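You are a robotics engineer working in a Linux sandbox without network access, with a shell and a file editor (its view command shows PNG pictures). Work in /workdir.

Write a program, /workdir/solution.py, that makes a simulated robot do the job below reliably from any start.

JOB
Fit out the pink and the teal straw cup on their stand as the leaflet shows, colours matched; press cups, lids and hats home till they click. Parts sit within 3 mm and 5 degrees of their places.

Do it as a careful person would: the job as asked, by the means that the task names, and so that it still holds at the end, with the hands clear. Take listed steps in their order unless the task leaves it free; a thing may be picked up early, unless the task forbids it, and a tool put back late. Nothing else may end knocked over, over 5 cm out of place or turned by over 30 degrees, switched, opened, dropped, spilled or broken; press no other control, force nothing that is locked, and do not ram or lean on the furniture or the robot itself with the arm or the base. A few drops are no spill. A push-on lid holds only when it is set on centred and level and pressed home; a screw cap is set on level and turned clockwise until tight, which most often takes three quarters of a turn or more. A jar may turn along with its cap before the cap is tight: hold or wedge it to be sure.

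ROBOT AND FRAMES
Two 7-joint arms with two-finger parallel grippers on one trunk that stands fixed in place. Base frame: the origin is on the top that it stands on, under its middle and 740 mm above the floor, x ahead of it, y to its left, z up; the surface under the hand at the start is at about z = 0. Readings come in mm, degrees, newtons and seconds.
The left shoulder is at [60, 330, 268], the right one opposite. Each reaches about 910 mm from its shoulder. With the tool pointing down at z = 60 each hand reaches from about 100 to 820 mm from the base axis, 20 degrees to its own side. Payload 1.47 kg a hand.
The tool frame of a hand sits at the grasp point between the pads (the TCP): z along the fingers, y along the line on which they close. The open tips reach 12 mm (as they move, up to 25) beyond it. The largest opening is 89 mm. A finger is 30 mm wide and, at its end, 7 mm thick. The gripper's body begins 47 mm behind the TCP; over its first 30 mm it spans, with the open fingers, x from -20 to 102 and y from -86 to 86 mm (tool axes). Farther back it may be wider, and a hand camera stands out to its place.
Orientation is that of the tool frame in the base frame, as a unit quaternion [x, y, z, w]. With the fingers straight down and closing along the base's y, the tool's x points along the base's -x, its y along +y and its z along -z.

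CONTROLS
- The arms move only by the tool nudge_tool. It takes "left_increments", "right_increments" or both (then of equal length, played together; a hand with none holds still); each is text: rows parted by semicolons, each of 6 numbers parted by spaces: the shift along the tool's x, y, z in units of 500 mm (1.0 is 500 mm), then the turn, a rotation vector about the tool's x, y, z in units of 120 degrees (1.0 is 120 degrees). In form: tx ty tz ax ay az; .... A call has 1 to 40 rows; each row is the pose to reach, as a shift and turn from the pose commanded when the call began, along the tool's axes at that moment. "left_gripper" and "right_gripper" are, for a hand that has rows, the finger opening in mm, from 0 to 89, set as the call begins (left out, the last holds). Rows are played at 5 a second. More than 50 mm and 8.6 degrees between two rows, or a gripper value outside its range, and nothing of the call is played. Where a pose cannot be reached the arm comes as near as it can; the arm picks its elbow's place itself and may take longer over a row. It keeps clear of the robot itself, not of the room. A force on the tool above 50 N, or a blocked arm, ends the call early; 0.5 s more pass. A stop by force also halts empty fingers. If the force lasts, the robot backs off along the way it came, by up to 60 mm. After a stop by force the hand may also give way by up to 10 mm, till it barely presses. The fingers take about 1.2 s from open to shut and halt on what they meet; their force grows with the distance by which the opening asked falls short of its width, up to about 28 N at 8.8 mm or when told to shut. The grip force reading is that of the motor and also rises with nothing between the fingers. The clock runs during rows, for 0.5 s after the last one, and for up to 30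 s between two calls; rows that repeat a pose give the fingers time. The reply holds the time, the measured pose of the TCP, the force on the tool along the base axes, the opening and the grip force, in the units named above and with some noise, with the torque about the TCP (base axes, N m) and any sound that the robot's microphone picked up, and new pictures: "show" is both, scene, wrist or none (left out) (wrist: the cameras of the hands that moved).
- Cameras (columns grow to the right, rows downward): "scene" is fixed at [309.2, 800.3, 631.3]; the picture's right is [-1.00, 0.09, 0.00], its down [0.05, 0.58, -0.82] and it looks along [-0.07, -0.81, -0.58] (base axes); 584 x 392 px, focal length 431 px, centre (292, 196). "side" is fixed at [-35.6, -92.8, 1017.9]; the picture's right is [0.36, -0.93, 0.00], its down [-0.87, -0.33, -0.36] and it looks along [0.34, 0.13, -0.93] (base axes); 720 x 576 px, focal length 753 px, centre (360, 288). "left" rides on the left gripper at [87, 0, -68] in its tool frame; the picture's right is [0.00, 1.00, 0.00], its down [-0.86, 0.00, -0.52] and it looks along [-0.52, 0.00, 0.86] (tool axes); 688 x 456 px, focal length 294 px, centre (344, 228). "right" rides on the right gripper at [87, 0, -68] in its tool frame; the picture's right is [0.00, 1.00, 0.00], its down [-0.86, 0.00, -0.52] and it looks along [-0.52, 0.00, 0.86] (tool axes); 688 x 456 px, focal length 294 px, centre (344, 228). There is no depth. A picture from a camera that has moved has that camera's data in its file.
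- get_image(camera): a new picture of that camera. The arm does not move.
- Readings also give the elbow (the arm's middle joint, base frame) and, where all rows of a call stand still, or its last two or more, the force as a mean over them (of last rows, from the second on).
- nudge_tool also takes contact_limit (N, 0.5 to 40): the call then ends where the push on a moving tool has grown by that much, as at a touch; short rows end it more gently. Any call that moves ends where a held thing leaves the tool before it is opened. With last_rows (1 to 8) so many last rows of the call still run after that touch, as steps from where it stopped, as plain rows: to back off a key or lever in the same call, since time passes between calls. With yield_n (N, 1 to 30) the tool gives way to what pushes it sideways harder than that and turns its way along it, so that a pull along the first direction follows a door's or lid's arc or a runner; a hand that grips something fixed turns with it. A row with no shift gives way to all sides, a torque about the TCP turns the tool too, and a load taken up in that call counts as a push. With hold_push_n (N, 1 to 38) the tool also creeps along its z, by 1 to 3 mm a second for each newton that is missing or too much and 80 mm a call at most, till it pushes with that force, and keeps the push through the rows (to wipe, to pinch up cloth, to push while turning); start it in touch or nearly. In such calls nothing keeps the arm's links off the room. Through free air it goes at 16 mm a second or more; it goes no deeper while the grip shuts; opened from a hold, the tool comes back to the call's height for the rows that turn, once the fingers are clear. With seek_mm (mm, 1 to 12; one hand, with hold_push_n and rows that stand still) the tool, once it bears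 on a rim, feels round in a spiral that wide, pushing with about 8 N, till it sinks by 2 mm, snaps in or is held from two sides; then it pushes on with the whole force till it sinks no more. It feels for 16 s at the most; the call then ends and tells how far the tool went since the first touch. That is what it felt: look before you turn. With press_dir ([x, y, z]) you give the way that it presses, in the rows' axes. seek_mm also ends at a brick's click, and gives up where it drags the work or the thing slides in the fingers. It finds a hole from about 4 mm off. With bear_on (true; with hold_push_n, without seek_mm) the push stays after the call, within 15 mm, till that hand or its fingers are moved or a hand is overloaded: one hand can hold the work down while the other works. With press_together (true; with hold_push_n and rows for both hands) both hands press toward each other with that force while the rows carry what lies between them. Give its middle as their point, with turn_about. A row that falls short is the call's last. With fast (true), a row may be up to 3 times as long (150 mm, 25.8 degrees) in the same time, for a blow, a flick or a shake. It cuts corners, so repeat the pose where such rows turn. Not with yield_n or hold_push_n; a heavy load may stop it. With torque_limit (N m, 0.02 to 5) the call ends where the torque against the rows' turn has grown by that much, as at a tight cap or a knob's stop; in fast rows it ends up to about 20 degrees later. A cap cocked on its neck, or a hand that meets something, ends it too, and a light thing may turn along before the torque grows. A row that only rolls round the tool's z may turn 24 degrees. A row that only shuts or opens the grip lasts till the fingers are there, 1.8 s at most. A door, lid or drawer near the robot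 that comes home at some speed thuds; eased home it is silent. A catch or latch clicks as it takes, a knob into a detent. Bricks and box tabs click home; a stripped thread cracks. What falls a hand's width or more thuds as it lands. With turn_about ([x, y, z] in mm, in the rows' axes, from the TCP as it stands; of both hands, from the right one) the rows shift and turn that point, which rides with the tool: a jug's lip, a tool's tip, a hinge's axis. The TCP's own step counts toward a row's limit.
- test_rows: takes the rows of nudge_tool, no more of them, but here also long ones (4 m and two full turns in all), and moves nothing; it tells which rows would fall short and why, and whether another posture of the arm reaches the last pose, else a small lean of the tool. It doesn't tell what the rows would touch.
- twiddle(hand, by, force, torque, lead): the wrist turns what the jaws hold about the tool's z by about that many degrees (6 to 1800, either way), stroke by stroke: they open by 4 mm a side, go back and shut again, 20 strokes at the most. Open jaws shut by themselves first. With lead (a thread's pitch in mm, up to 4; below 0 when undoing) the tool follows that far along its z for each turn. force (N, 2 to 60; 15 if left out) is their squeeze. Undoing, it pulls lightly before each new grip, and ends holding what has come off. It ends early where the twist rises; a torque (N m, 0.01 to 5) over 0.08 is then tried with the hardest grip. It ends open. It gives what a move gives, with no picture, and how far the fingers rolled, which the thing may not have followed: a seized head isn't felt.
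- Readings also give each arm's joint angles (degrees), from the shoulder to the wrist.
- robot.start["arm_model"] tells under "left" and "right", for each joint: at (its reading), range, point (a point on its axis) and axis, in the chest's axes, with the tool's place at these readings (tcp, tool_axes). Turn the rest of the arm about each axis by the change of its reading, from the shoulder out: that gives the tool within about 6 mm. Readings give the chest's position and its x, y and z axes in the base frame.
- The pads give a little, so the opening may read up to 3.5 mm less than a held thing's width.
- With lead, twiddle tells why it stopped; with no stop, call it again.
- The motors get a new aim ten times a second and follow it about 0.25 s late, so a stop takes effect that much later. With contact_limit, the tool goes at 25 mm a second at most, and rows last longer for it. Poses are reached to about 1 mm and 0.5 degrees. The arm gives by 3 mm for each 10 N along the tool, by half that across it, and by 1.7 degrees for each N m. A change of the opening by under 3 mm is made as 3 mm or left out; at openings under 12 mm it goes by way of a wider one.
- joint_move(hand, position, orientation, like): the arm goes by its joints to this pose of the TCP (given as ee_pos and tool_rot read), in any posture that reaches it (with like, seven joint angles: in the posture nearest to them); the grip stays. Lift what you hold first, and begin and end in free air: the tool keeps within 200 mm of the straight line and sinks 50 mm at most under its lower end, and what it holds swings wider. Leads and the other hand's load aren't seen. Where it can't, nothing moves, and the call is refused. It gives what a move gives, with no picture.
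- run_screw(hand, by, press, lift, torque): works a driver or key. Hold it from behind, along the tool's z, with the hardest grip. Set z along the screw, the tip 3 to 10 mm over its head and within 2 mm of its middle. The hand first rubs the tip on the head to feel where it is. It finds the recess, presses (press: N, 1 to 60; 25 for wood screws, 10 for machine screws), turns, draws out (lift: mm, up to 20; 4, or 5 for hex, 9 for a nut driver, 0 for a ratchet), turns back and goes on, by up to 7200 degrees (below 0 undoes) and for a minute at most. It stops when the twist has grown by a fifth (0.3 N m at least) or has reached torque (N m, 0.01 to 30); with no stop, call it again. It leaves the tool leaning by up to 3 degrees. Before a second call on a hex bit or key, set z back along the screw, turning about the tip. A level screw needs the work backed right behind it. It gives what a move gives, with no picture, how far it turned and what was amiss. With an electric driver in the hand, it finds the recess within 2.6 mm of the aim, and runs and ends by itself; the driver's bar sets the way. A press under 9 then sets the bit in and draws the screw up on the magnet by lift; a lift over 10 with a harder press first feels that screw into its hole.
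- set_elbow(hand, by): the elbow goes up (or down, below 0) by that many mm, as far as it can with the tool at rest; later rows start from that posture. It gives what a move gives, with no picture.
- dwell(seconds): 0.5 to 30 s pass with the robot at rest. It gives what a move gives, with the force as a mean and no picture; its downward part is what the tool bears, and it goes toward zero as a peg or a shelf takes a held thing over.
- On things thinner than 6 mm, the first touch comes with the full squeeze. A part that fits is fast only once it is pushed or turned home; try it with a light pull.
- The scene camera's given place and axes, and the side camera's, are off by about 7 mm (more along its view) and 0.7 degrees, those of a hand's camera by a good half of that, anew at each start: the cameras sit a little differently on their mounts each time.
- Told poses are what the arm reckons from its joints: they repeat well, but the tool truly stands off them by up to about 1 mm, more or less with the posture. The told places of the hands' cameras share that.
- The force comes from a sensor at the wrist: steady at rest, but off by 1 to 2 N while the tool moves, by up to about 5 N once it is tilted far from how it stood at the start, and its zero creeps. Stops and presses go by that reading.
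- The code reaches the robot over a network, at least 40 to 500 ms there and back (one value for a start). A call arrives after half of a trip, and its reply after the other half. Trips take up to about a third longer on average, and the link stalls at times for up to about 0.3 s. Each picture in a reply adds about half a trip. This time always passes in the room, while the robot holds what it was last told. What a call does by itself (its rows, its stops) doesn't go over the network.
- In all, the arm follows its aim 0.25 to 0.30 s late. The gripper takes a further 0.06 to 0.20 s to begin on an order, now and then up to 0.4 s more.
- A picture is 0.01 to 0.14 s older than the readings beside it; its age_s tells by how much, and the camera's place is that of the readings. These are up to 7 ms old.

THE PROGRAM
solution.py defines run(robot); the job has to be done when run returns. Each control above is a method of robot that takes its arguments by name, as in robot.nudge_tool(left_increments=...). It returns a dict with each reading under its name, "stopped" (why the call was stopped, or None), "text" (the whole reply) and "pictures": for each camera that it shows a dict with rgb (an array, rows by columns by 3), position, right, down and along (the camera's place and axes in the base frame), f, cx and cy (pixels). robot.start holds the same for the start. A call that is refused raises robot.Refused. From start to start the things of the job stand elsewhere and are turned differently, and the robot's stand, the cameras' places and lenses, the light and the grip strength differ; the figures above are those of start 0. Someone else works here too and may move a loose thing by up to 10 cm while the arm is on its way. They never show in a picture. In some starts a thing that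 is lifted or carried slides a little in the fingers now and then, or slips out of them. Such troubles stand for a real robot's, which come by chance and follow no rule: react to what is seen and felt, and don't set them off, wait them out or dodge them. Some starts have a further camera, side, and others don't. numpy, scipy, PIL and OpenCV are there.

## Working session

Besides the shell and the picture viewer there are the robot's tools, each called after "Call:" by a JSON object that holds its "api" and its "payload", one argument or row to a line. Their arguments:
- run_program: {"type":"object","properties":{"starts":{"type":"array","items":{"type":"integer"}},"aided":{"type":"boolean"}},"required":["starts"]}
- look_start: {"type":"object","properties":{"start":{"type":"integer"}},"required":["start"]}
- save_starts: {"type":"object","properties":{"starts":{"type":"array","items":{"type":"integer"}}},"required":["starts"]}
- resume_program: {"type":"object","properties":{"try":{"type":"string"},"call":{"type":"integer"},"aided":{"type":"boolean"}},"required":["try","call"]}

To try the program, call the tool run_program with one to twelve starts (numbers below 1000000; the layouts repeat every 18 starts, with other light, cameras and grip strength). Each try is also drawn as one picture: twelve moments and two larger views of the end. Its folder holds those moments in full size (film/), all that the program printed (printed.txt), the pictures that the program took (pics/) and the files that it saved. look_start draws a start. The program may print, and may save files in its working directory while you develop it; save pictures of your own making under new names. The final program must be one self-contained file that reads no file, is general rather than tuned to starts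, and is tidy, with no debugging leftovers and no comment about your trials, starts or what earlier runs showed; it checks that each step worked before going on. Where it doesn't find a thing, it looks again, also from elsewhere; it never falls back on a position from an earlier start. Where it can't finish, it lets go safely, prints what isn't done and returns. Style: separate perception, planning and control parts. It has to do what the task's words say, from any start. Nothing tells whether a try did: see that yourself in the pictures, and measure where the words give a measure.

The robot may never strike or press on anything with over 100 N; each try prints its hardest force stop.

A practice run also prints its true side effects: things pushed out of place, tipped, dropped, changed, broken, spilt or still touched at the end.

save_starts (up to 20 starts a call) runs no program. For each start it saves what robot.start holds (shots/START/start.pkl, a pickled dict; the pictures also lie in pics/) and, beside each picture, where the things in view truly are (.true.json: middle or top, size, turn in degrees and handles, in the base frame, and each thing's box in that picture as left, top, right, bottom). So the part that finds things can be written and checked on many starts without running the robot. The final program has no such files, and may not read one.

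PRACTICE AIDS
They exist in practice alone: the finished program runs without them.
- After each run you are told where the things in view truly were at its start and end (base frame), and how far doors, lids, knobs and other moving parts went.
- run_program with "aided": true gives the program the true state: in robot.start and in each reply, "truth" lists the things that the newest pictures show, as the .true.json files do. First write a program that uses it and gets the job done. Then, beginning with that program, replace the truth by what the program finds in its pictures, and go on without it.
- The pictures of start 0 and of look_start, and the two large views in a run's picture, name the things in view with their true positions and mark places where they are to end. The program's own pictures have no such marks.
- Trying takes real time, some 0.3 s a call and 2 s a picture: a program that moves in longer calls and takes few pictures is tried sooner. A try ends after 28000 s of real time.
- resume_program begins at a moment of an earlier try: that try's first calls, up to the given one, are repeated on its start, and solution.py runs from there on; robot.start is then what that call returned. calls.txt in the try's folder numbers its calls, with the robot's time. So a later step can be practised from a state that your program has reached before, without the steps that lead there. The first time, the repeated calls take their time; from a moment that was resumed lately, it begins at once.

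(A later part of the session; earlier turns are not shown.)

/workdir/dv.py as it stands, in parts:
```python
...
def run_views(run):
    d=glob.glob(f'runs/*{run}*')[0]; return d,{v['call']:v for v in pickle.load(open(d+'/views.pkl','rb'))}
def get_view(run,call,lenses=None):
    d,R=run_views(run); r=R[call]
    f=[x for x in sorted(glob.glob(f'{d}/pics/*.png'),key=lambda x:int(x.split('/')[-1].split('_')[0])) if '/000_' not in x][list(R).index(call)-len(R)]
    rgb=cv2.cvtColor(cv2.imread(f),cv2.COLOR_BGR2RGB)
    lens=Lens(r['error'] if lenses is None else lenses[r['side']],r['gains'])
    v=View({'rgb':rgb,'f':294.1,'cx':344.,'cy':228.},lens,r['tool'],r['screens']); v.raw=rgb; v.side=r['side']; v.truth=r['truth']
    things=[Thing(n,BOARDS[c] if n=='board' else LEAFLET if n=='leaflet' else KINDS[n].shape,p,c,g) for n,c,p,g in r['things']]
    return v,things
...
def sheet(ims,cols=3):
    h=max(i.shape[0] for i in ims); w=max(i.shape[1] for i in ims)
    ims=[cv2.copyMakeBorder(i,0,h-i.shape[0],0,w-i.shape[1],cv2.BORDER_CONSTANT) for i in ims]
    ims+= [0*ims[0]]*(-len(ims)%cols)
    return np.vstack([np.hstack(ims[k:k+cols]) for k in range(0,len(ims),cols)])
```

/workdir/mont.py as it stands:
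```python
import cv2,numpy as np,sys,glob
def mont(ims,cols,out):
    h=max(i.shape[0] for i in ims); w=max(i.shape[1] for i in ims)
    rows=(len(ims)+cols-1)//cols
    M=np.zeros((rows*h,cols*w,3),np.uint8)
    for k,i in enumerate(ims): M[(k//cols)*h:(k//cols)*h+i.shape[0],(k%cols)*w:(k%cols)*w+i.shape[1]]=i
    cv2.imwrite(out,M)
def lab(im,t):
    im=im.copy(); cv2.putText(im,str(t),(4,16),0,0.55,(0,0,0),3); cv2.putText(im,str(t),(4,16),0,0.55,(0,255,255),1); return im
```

Call:
{"api": "run_program", "payload": {
  "starts": [9,16],
  "aided": true
}}

```text
start 9: the program ran to its end; ended at 692 s after 453 calls; force stops 0; side effects: none; picture: runs/013_start9/film.png
truly, at the start (base frame, mm): white cup stand middle [361.0, 59.0, 13.0], turned 91.0 degrees; pink cup boot middle [254.0, -141.0, 21.0], turned -92.0 degrees; pink handle ring middle [423.0, -171.0, 40.0], turned -92.0 degrees; pink straw middle [424.0, -311.0, 91.0], turned -92.0 degrees; snowflake charm middle [247.0, -216.0, 21.0], turned -92.0 degrees; teal cup boot middle [346.0, 335.0, 21.0], turned 179.0 degrees; teal handle ring middle [420.0, 280.0, 40.0], turned -94.0 degrees; teal straw middle [434.0, 419.0, 91.0], turned -94.0 degrees; snowflake charm middle [249.0, 341.0, 21.0], turned -94.0 degrees; pink glitter cup middle [340.0, -294.0, 66.0], turned -92.0 degrees; pink cup lid middle [339.0, -163.0, 17.0], turned 75.0 degrees; pink straw hat middle [319.0, -234.0, 16.0], turned 59.0 degrees; teal glitter cup middle [348.0, 410.0, 66.0], turned -94.0 degrees; teal cup lid middle [323.0, 237.0, 17.0], turned 166.0 degrees; teal straw hat middle [211.0, 236.0, 15.0], turned 164.0 degrees; pink parts board middle [337.0, -219.0, 32.0], turned -92.0 degrees
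truly, at the end (base frame, mm): white cup stand middle [361.0, 59.0, 13.0], turned 91.0 degrees; pink cup boot middle [364.0, -10.0, 29.0], turned -105.0 degrees; pink handle ring middle [364.0, -10.0, 100.0], turned -89.0 degrees; pink straw middle [363.0, -11.0, 113.0], turned -43.0 degrees; snowflake charm middle [363.0, -11.0, 149.0], turned -29.0 degrees; teal cup boot middle [361.0, 126.0, 29.0], turned -150.0 degrees; teal handle ring middle [361.0, 126.0, 100.0], turned -89.0 degrees; teal straw middle [360.0, 127.0, 113.0], turned -115.0 degrees; snowflake charm middle [249.0, 341.0, 21.0], turned -94.0 degrees; pink glitter cup middle [364.0, -10.0, 78.0], turned -28.0 degrees; pink cup lid middle [364.0, -10.0, 136.0], turned 92.0 degrees; pink straw hat middle [321.0, -236.0, 15.0], turned 12.0 degrees; teal glitter cup middle [361.0, 126.0, 78.0], turned -121.0 degrees; teal cup lid middle [361.0, 126.0, 136.0], turned 179.0 degrees; teal straw hat middle [211.0, 236.0, 15.0], turned 164.0 degrees; pink parts board middle [337.0, -219.0, 32.0], turned -92.0 degrees
EXC NoWay('no way to take the charm and bring it there')

start 16: the program ran to its end; ended at 241 s after 105 calls; force stops 0; side effects: none; picture: runs/013_start16/film.png
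truly, at the start (base frame, mm): white cup stand middle [302.0, 54.0, 13.0], turned -65.0 degrees; pink cup boot middle [238.0, -153.0, 21.0], turned -100.0 degrees; pink handle ring middle [402.0, -206.0, 40.0], turned -100.0 degrees; pink straw middle [383.0, -345.0, 91.0], turned -100.0 degrees; snowflake charm middle [221.0, -226.0, 21.0], turned -100.0 degrees; teal cup boot middle [243.0, 255.0, 21.0], turned -90.0 degrees; teal handle ring middle [413.0, 280.0, 40.0], turned -90.0 degrees; teal straw middle [418.0, 420.0, 91.0], turned -90.0 degrees; snowflake charm middle [238.0, 330.0, 21.0], turned -90.0 degrees; pink glitter cup middle [313.0, -292.0, 35.0], turned -7.0 degrees; pink cup lid middle [309.0, -211.0, 17.0], turned -100.0 degrees; pink straw hat middle [208.0, -300.0, 22.0], turned -100.0 degrees; teal glitter cup middle [333.0, 405.0, 66.0], turned -90.0 degrees; teal cup lid middle [323.0, 300.0, 17.0], turned -90.0 degrees; teal straw hat middle [180.0, 396.0, 7.0], turned 153.0 degrees; pink parts board middle [309.0, -241.0, 32.0], turned -100.0 degrees
truly, at the end (base frame, mm): white cup stand middle [302.0, 54.0, 13.0], turned -65.0 degrees; pink cup boot middle [274.0, 116.0, 29.0], turned -102.0 degrees; pink handle ring middle [402.0, -206.0, 40.0], turned -100.0 degrees; pink straw middle [383.0, -345.0, 91.0], turned -100.0 degrees; snowflake charm middle [221.0, -226.0, 21.0], turned -100.0 degrees; teal cup boot middle [330.0, -8.0, 29.0], turned -81.0 degrees; teal handle ring middle [413.0, 280.0, 40.0], turned -90.0 degrees; teal straw middle [418.0, 420.0, 91.0], turned -90.0 degrees; snowflake charm middle [238.0, 330.0, 21.0], turned -90.0 degrees; pink glitter cup middle [306.0, -335.0, 35.0], turned -99.0 degrees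; pink cup lid middle [309.0, -211.0, 17.0], turned -100.0 degrees; pink straw hat middle [208.0, -300.0, 22.0], turned -100.0 degrees; teal glitter cup middle [333.0, 405.0, 66.0], turned -90.0 degrees; teal cup lid middle [323.0, 300.0, 17.0], turned -90.0 degrees; teal straw hat middle [180.0, 396.0, 7.0], turned 153.0 degrees; pink parts board middle [309.0, -241.0, 32.0], turned -100.0 degrees
EXC Mishap('the cup is not where it was')
```

```bash
cd /workdir/runs && grep -A90 'GRASP <cupp' 013_start9/dev.txt | grep -v -E '^ |Trace' | sed 's/ q \[.*cpu/ cpu/' | cut -c1-235; grep heard 013_start9/replies.txt | cut -c1-60,150-260; tail -22 013_start16/dev.txt | grep '^#' | cut -c1-200
```

```text
#94 === GRASP <cupp [339.4, -294.4, 65.8] t0.0 h0> cost 2.5 w53.6 open72 lean 0/1 grip [0.0, -0.0, 93.7] cpu 53
#103 still <cupp [339.4, -294.4, 65.8] t0.0 h0> <cupp [340.0, -293.6, 66.1] t0.1 h-2> [0.54/597]
#120 lineup <cupp [364.2, -10.3, 118.8] t0.7 h57> true [365.0, -10.0, 118.0] t1 y-28.0 moved [0.41, -0.16, 0.62, 0.0, -0.13, -3.88] [0.66/456] [0.71/654] [0.47/251] <bootp [363.6, -9.7, 29.3] t0.4 h-15> true [364.0, -9.0, 29.0] t0 y-10
#123 felt True 1.5
#124 pushed 1.3 False
#131 result <cupp [363.7, -10.4, 79.8] t0.4 h58> true [364.0, -10.0, 79.0] t0 y-28.0 off [-0.1, 0.08, 1.42] [0.64/416] [0.70/675] [0.46/182]
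#137 touch -0.7
#139 pressed -1.9 [0.5, 0.4, 1.0] True
#144 result <cupp [363.5, -9.8, 78.7] t0.3 h56> true [364.0, -9.0, 78.0] t0 y-29.0 off [0.01, 0.38, 0.39] [0.64/398] [0.71/679] [0.53/174]
#145 === GRASP <cupt [348.8, 410.8, 66.2] t0.0 h-0> cost 2.8 w53.6 open72 lean 0/1 grip [0.0, 0.0, 93.7] cpu 59
#155 still <cupt [348.8, 410.8, 66.2] t0.0 h-0> <cupt [348.3, 409.9, 66.3] t0.1 h-2> [0.41/598]
#170 lineup <cupt [360.4, 126.7, 118.3] t1.0 h-31> true [360.0, 127.0, 118.0] t1 y-120.0 moved [0.3, 0.07, 1.03, -0.06, -0.09, -2.38] [0.64/421] [0.62/1033] [0.57/239] <boott [359.6, 126.4, 29.1] t0.7 h31> true [359.0, 127.0, 29.0] t0 
#173 felt True 1.1
#174 pushed 1.0 False
#181 result <cupt [359.2, 126.3, 79.3] t0.4 h-32> true [359.0, 127.0, 79.0] t0 y-119.0 off [-0.18, 0.82, 1.05] [0.59/421] [0.62/1035] [0.48/199]
#186 touch -0.1
#188 pressed -1.4 [-2.0, 0.9, 6.7] True
#193 result <cupt [360.7, 126.0, 78.3] t0.3 h-34> true [361.0, 126.0, 78.0] t0 y-120.0 off [0.06, -0.47, 0.07] [0.59/395] [0.60/1005] [0.50/188]
#194 === GRASP <handlesp [423.5, -171.5, 40.6] t0.0 h88> cost 2.8 w57.9 open76 lean 0/0 grip [0.0, -0.0, 67.3] cpu 61
#203 still <handlesp [423.5, -171.5, 40.6] t0.0 h88> <handlesp [423.4, -171.2, 40.8] t0.1 h88> [0.76/592]
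#219 lineup <handlesp [364.0, -9.1, 137.8] t0.4 h91> true [364.0, -9.0, 137.0] t0 y-89.0 moved [0.46, 0.62, 0.29, 0.69, -0.09, 0.04] [0.58/435] [0.57/706] [0.58/608] <cupp [363.2, -9.6, 78.5] t0.4 h56> true [364.0, -9.0, 78.0] t0 y-29.
#222 felt True -0.8
#228 result <handlesp [363.6, -8.3, 99.8] t0.8 h91> true [364.0, -9.0, 100.0] t0 y-89.0 off [1.54, -0.05, -1.2] [0.54/379] [0.57/737] [0.59/492]
#229 === GRASP <handlest [420.8, 280.4, 40.5] t0.0 h86> cost 3.4 w57.9 open76 lean 0/0 grip [0.0, -0.0, 68.8] cpu 63
#238 still <handlest [420.8, 280.4, 40.5] t0.0 h86> <handlest [419.7, 279.9, 40.7] t0.1 h86> [0.73/561]
#255 lineup <handlest [360.8, 125.6, 136.5] t0.5 h91> true [361.0, 126.0, 136.0] t0 y-89.0 moved [-0.46, -0.09, 0.12, 0.39, 0.39, 0.04] [0.51/466] [0.68/743] [0.56/580] <cupt [360.6, 125.6, 78.2] t0.4 h-34> true [361.0, 126.0, 78.0] t0
#258 felt True -0.4
#264 result <handlest [360.9, 125.7, 99.9] t0.3 h91> true [361.0, 126.0, 100.0] t0 y-89.0 off [0.23, -0.4, -1.06] [0.49/372] [0.70/734] [0.59/468]
#265 === GRASP <lidp [338.3, -162.7, 17.2] t0.0 h0> cost 2.5 w56.8 open75 lean 0/0 grip [0.0, 0.0, 27.9] cpu 67
#272 still <lidp [338.3, -162.7, 17.2] t0.0 h0> <lidp [337.8, -163.3, 17.6] t0.1 h-0> [0.92/283]
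#285 lineup <lidp [364.1, -9.5, 163.1] t0.5 h16> true [365.0, -9.0, 162.0] t0 y92.0 moved [-0.1, 0.05, 0.18, -0.16, 0.0, 0.01] [0.74/199] [0.63/699] [0.57/395] <handlesp [363.6, -8.3, 99.8] t0.8 h91> true [364.0, -9.0, 100.0] t0 y-89.0
#288 felt True 1.7
#289 pushed 1.6 False
#296 result <lidp [363.6, -10.1, 138.2] t0.2 h16> true [364.0, -9.0, 138.0] t0 y91.0 off [0.07, -0.51, 0.71] [0.75/258] [0.64/689] [0.58/222]
#299 touch -0.5
#301 pressed -1.8 [-0.3, -0.4, 2.1] True
#306 result <lidp [363.1, -9.6, 137.1] t0.3 h15> true [364.0, -9.0, 136.0] t0 y91.0 off [0.4, -0.03, -0.59] [0.75/236] [0.63/683] [0.55/224]
#307 === GRASP <lidt [323.5, 237.5, 16.9] t0.0 h-0> cost 2.7 w56.8 open75 lean 15/15 grip [11.1, 0.0, 27.5] cpu 71
#314 still <lidt [323.5, 237.5, 16.9] t0.0 h-0> <lidt [323.0, 236.7, 17.1] t0.1 h4> [0.79/288]
#330 lineup <lidt [360.4, 125.4, 162.4] t0.6 h16> true [361.0, 126.0, 162.0] t1 y179.0 moved [-0.24, -0.4, -0.14, -0.1, 0.21, -0.07] [0.59/281] [0.60/733] [0.48/419] <handlest [360.9, 125.7, 99.9] t0.3 h91> true [361.0, 126.0, 100.0] t
#333 felt True 0.7
#334 pushed 0.8 False
#341 result <lidt [360.1, 125.7, 138.0] t0.6 h15> true [361.0, 126.0, 138.0] t0 y179.0 off [0.85, 0.79, 1.9] [0.74/305] [0.60/687] [0.49/223]
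#344 touch -0.2
#346 pressed -1.2 [0.1, -0.2, 0.9] True
#351 result <lidt [359.9, 125.7, 136.8] t0.9 h15> true [361.0, 126.0, 136.0] t0 y179.0 off [0.96, 1.25, 0.73] [0.69/271] [0.58/815] [0.51/201]
#352 === GRASP <strawp [423.8, -311.5, 90.3] t0.1 h0> cost 2.7 w8 open26 lean 0/0 grip [0.0, 0.0, 158.6] cpu 75
#361 still <strawp [423.8, -311.5, 90.3] t0.1 h0> <strawp [424.6, -310.5, 90.2] t0.1 h15> [0.70/197]
#376 lineup <strawp [364.5, -9.3, 247.2] t0.1 h66> true [365.0, -10.0, 247.0] t0 y-45.0 moved [0.87, 1.1, 0.74, 0.45, 0.05, 5.08] [0.72/175] [0.75/311] [0.59/327] <lidp [363.5, -9.9, 136.6] t0.8 h15> true [364.0, -9.0, 136.0] t0 y91.0
#380 felt True 6.1
#386 result <strawp [363.0, -9.6, 108.1] t1.3 h67> true [363.0, -11.0, 113.0] t0 y-43.0 off [-0.14, 1.25, 0.82] [0.52/121] [0.69/367] [0.61/408]
#387 === GRASP <strawt [434.4, 420.2, 90.3] t0.2 h-0> cost 1.5 w8 open26 lean 0/1 grip [0.0, -0.0, 158.6] cpu 77
#395 still <strawt [434.4, 420.2, 90.3] t0.2 h-0> <strawt [434.7, 419.3, 90.2] t0.2 h-21> [0.82/191]
#410 lineup <strawt [359.6, 125.5, 246.0] t0.5 h-43> true [359.0, 126.0, 246.0] t1 y-116.0 moved [0.55, -0.48, 0.31, 0.16, -0.34, 0.74] [0.45/179] [0.74/448] [0.60/415] <lidt [361.0, 126.2, 136.7] t1.4 h15> true [361.0, 126.0, 136.0] t
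#414 felt True 5.4
#420 result <strawt [361.0, 127.1, 106.1] t2.2 h-43> true [360.0, 127.0, 113.0] t2 y-115.0 off [0.66, 0.49, -0.89] [0.46/118] [0.72/490] [0.57/487]
#421 === GRASP <charm [246.4, -216.2, 20.6] t0.0 h28> cost 8.0 w37.9 open56 lean 0/1 grip [0.0, 0.0, 26.0] cpu 80
#428 still <charm [246.4, -216.2, 20.6] t0.0 h28> <charm [247.4, -215.2, 20.7] t0.0 h28> [0.68/499]
#442 lineup <charm [363.7, -9.2, 213.1] t0.9 h91> true [364.0, -9.0, 213.0] t1 y-29.0 moved [1.12, 0.0, 0.55, 0.2, 0.57, 0.04] [0.49/395] [0.67/559] [0.59/461] [0.57/90] <strawp [362.3, -10.5, 110.3] t0.8 h67> true [363.0, -11.0, 113.0
#445 felt False -2.8
#451 result <charm [362.7, -10.7, 149.7] t0.1 h91> true [363.0, -11.0, 149.0] t0 y-29.0 off [-0.74, -0.3, -3.93] [0.60/409] [0.64/565] [0.52/431] [0.55/115]
<run_path>.NoWay: no way to take the charm and bring it there

#453 END cpu 83
#138 nudge_tool {'contact_limit': 28, 'right_increments': '10.05, 0.05, 0.01] 40.3 0.0 STOP stopped in row 9 (right hand): the force on the tool changed by as much as was 
#187 nudge_tool {'contact_limit': 28, 'left_increments': '10[0.26, 0.21, 0.0] 35.5 2.2 STOP stopped in row 10 (left hand): the force on the tool changed by as much as was 
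#300 nudge_tool {'contact_limit': 28, 'right_increments': '1 [-0.04, 0.01, 0.0] 30.1 0.1 STOP stopped in row 9 (right hand): the force on the tool changed by as much as wa
#345 nudge_tool {'contact_limit': 28, 'left_increments': '10 [-0.14, 0.06, 0.0] 20.5 0.7 STOP stopped in row 10 (left hand): the force on the tool changed by as much as wa
#49 lineup <bootp [273.5, 114.8, 55.8] t0.2 h-5> true [273.0, 115.0, 55.0] t0 y-102.0 moved [0.51, -0.43, -0.14, -0.04, 0.25, 0.1] [0.55/368] [0.62/964] <stand [302.5, 54.2, 12.8] t0.1 h-65> true [302
#52 felt True 1.2
#58 result <bootp [273.9, 116.2, 29.6] t0.6 h-5> true [274.0, 116.0, 29.0] t0 y-102.0 off [-0.49, 0.28, 0.96] [0.67/388] [0.65/935]
#60 === GRASP <boott [243.1, 255.5, 20.6] t0.0 h0> cost 3.8 w59.6 open78 lean 30/30 grip [19.2, -0.0, 32.8] q [20.0, -5.0, 0.0, 157.0, 3.0, 58.0, 3.0] [15.0, 30.0, 30.0, 112.0, 5.0, 65.0, 37.0] cpu 57
#68 still <boott [243.1, 255.5, 20.6] t0.0 h0> <boott [243.8, 254.2, 20.9] t0.1 h0> [0.82/528]
#85 lineup <boott [331.1, -6.1, 57.1] t0.8 h10> true [330.0, -6.0, 56.0] t0 y-81.0 moved [0.33, 0.13, 0.69, -0.12, -0.41, -0.21] [0.66/337] [0.57/1107] <stand [302.8, 54.0, 13.4] t0.1 h-65> true [302.
#88 felt True 0.9
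#94 result <boott [330.9, -8.0, 30.1] t0.3 h9> true [330.0, -8.0, 29.0] t0 y-81.0 off [0.14, -0.9, 0.65] [0.72/386] [0.62/1030]
#96 === GRASP <cupp [313.7, -293.0, 34.5] t90.0 h171> cost 5.9 w53.6 open72 lean 33/60 grip [-41.2, 0.0, 40.4] q [41.0, 8.0, -30.0, 143.0, 1.0, 64.0, 22.0] [57.0, 21.0, 0.0, 159.0, -13.0, -61.0, 0.0] 
#105 still <cupp [313.7, -293.0, 34.5] t90.0 h171> <cupp [312.6, -291.8, 35.7] t91.4 h158> [0.06/574]
#105 Traceback (most recent call last):
#105 END cpu 74
```

View /workdir/runs/013_start9/film.png

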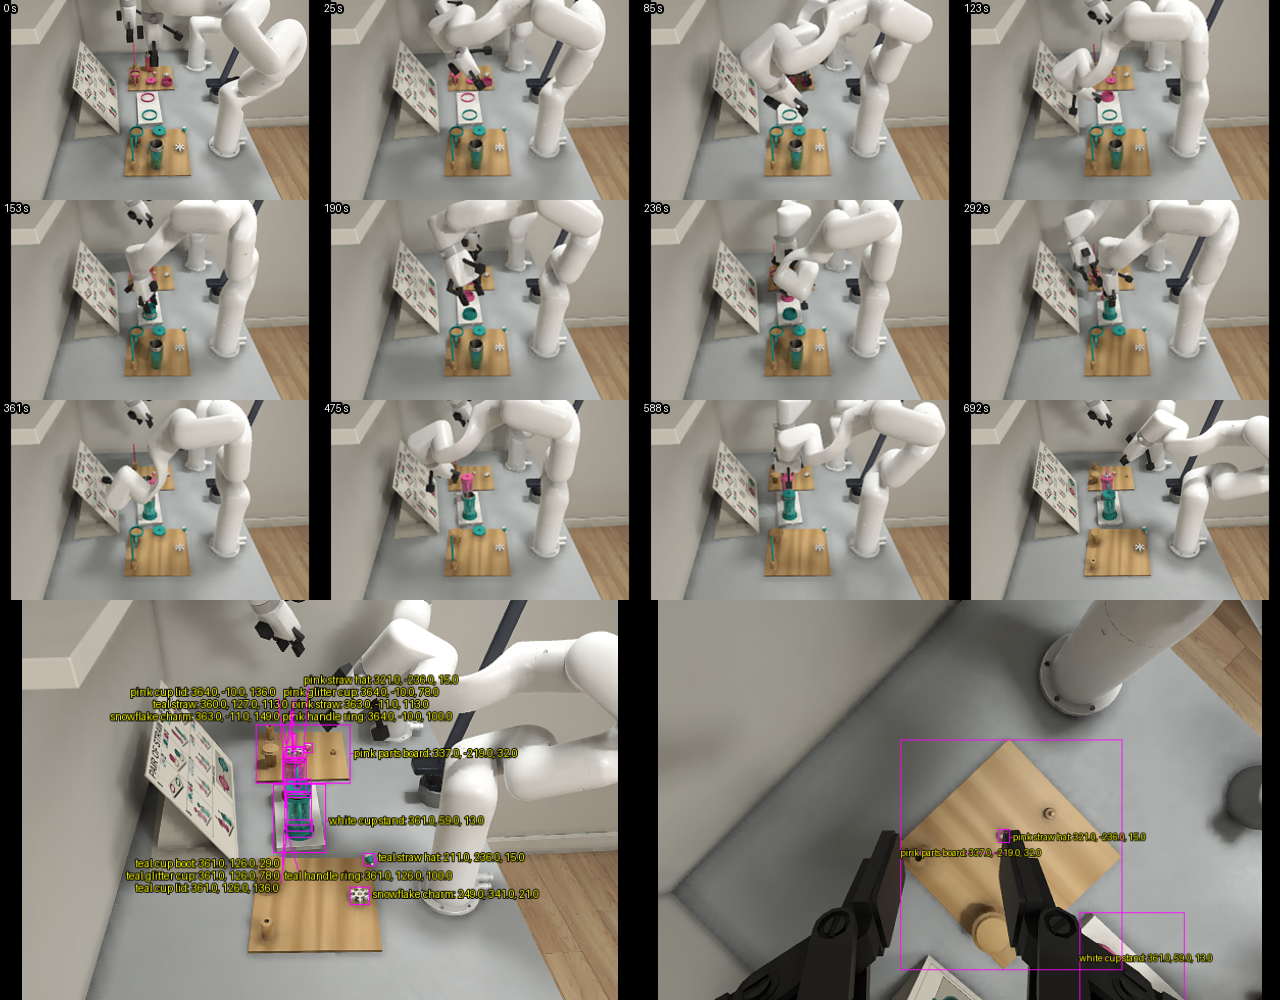

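```bash
cd /workdir && cat > moves.py <<'E'
"""when did loose things truly move (aided runs)"""
from dv import *
import sys
for run in sys.argv[1:]:
    d,R=run_views(run); last={}
    for c,r in R.items():
        for t in r['truth'] or []:
            k=(t['name'],t['centre'][1]>0 if 'charm' in t['name'] else 0); s=(t['centre'],t['yaw'],t['tilt'])
            if k in last and (np.linalg.norm(np.subtract(s[0],last[k][1][0]))>1.8 or abs(s[1]-last[k][1][1])>3) and s[0][2]<70 and abs(s[0][2]-29)>1.5 and abs(s[0][2]-56)>4: print(run,k[0],last[k],'->',c,s)
            last[k]=(c,s)
E
python3 moves.py 013_start16 013_start9; sed -n '95,105p' runs/013_start16/replies.txt | cut -c1-200
```

```text
013_start16 pink glitter cup (34, ([313.0, -292.0, 35.0], -7.0, 90)) -> 45 ([306.0, -335.0, 35.0], -99.0, 90)
013_start9 pink straw hat (33, ([319.0, -234.0, 16.0], 59.0, 107)) -> 44 ([321.0, -236.0, 15.0], 12.0, 106)
#95 nudge_tool {'left_increments': '3 rows to [-34.9, 0.0, -59.5, 0.0, 0.0, 0.0]'} 209.8 [330.5, -7.8, 173.8] [0.5, 0.3, -0.8] [-0.01, 0.13, 0.01] 69.2 0.1  []
#96 joint_move {'hand': 'left'} 213.2 [363.8, 361.0, 297.5] [0.8, 0.4, -0.8] [0.0, 0.17, 0.05] 69.2 0.0  []
#97 nudge_tool {'right_increments': '2 rows to [-35.2, -0.0, -47.0, 0.0, 0.0, -0.0]'} 228.5 [218.8, -38.2, 173.3] [0.2, -0.1, 0.7] [-0.02, 0.07, 0.03] 68.0 0.0  []
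#98 joint_move {'hand': 'right'} 230.8 [327.0, -172.3, 214.6] [0.2, -0.2, 0.5] [0.04, 0.06, -0.05] 68.0 0.1  []
#99 joint_move {'hand': 'right'} 233.1 [336.5, -283.3, 183.1] [0.6, 0.1, 0.6] [0.02, 0.04, -0.04] 68.0 0.0  []
#100 dwell {'seconds': 0.5} 234.6 [336.1, -282.4, 183.0] [0.5, -0.1, 0.5] [0.03, 0.02, -0.04] 68.0 0.1  []
#101 get_image {'camera': 'right'}  
#102 nudge_tool {'right_increments': '4 rows to [46.7, -25.0, 80.9, 0.0, -0.0, 0.0]', 'right_gripper': 71.6} 237.1 [336.2, -282.8, 85.6] [0.5, -0.1, 0.5] [0.05, 0.03, -0.05] 71.2 0.0  []
#103 nudge_tool {'right_increments': '2 rows to [0.0, 0.0, 0.0, 0.0, 0.0, 0.0]', 'right_gripper': 71.6} 238.5 [336.2, -282.6, 86.1] [0.4, -0.1, 0.6] [0.04, 0.02, -0.04] 71.2 0.2  []
#104 dwell {'seconds': 0.5} 240.0 [336.2, -282.6, 86.1] [0.4, -0.1, 0.5] [0.04, 0.02, -0.04] 71.2 0.0  []
#105 get_image {'camera': 'right'}  
```

```bash
cd /workdir && sed -n '27,45p' runs/013_start16/replies.txt | sed -E "s/\{.*\}//" | cut -c1-120; grep -m1 GRASP runs/013_start16/dev.txt; cat > t.py <<'E'
from dv import *
ims=[get_view('013_start16',c)[0].raw[...,::-1] for c in (34,45)]
cv2.imwrite('v/a.png',sheet(ims,2))
E
python3 t.py
```

```text
#27 joint_move  69.7 [357.6, 408.2, 296.9] [0.3, 0.0, -0.5] [-0.01, 0.05, -0.03] 88.7 0.0  []
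#28 joint_move  83.1 [244.4, -153.4, 169.7] [0.0, -0.1, 0.3] [0.03, -0.01, 0.0] 88.7 0.1  []
#29 dwell  84.8 [244.6, -153.3, 169.6] [0.1, -0.1, 0.3] [0.04, 0.0, 0.0] 88.7 0.0  []
#30 get_image   
#31 nudge_tool  87.3 [244.4, -153.3, 88.1] [0.5, -0.4, 0.4] [0.06, 0.04, -0.01] 78.0 0.1  []
#32 nudge_tool  88.7 [244.6, -153.4, 88.2] [0.4, -0.1, 0.5] [0.03, 0.03, 0.0] 78.0 0.1  []
#33 dwell  90.2 [244.6, -153.4, 88.2] [0.4, -0.3, 0.5] [0.05, 0.04, -0.01] 78.0 0.0  []
#34 get_image   
#35 nudge_tool  92.5 [242.8, -152.6, 83.8] [0.2, 0.0, 0.4] [0.01, 0.01, 0.0] 78.0 0.1  []
#36 nudge_tool  95.3 [232.6, -152.7, 45.4] [0.3, -0.2, 0.2] [0.05, 0.02, -0.01] 78.0 0.0  []
#37 dwell  96.8 [232.7, -152.7, 45.5] [0.4, -0.1, 0.1] [0.04, 0.03, 0.0] 78.0 0.1  []
#38 nudge_tool  98.9 [232.7, -152.5, 45.6] [0.4, -0.2, 0.6] [0.05, 0.04, 0.0] 59.2 23.3  []
#39 dwell  100.5 [232.7, -152.5, 45.6] [0.6, -0.2, 0.5] [0.04, 0.06, 0.0] 59.2 22.5  []
#40 nudge_tool  102.5 [232.2, -153.1, 95.1] [0.3, -0.4, -0.2] [0.08, 0.03, -0.02] 59.2 23.2  []
#41 nudge_tool  104.3 [232.3, -153.1, 186.8] [0.3, -0.1, -0.1] [0.03, 0.03, -0.01] 59.2 23.4  []
#42 joint_move  106.5 [267.3, 116.3, 186.5] [0.4, -0.1, 0.0] [0.04, 0.04, -0.01] 59.2 22.3  []
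#43 nudge_tool  108.4 [267.7, 116.0, 80.0] [0.2, 0.0, 0.0] [0.02, 0.01, 0.0] 59.2 22.6  []
#44 dwell  110.0 [267.2, 115.7, 79.6] [0.2, -0.1, 0.1] [0.03, 0.0, 0.0] 59.2 22.6  []
#45 get_image   
#27 === GRASP <bootp [238.6, -153.1, 21.2] t0.0 h-0> cost 4.3 w59.6 open78 lean 15/15 grip [-15.0, -0.0, 33.8] q [40.0, -12.0, 0.0, 163.0, 15.0, 41.0, -153.0] [31.0, 27.0, 30.0, 117.0, 1.0, 46.0, -116.0] cpu 47
```

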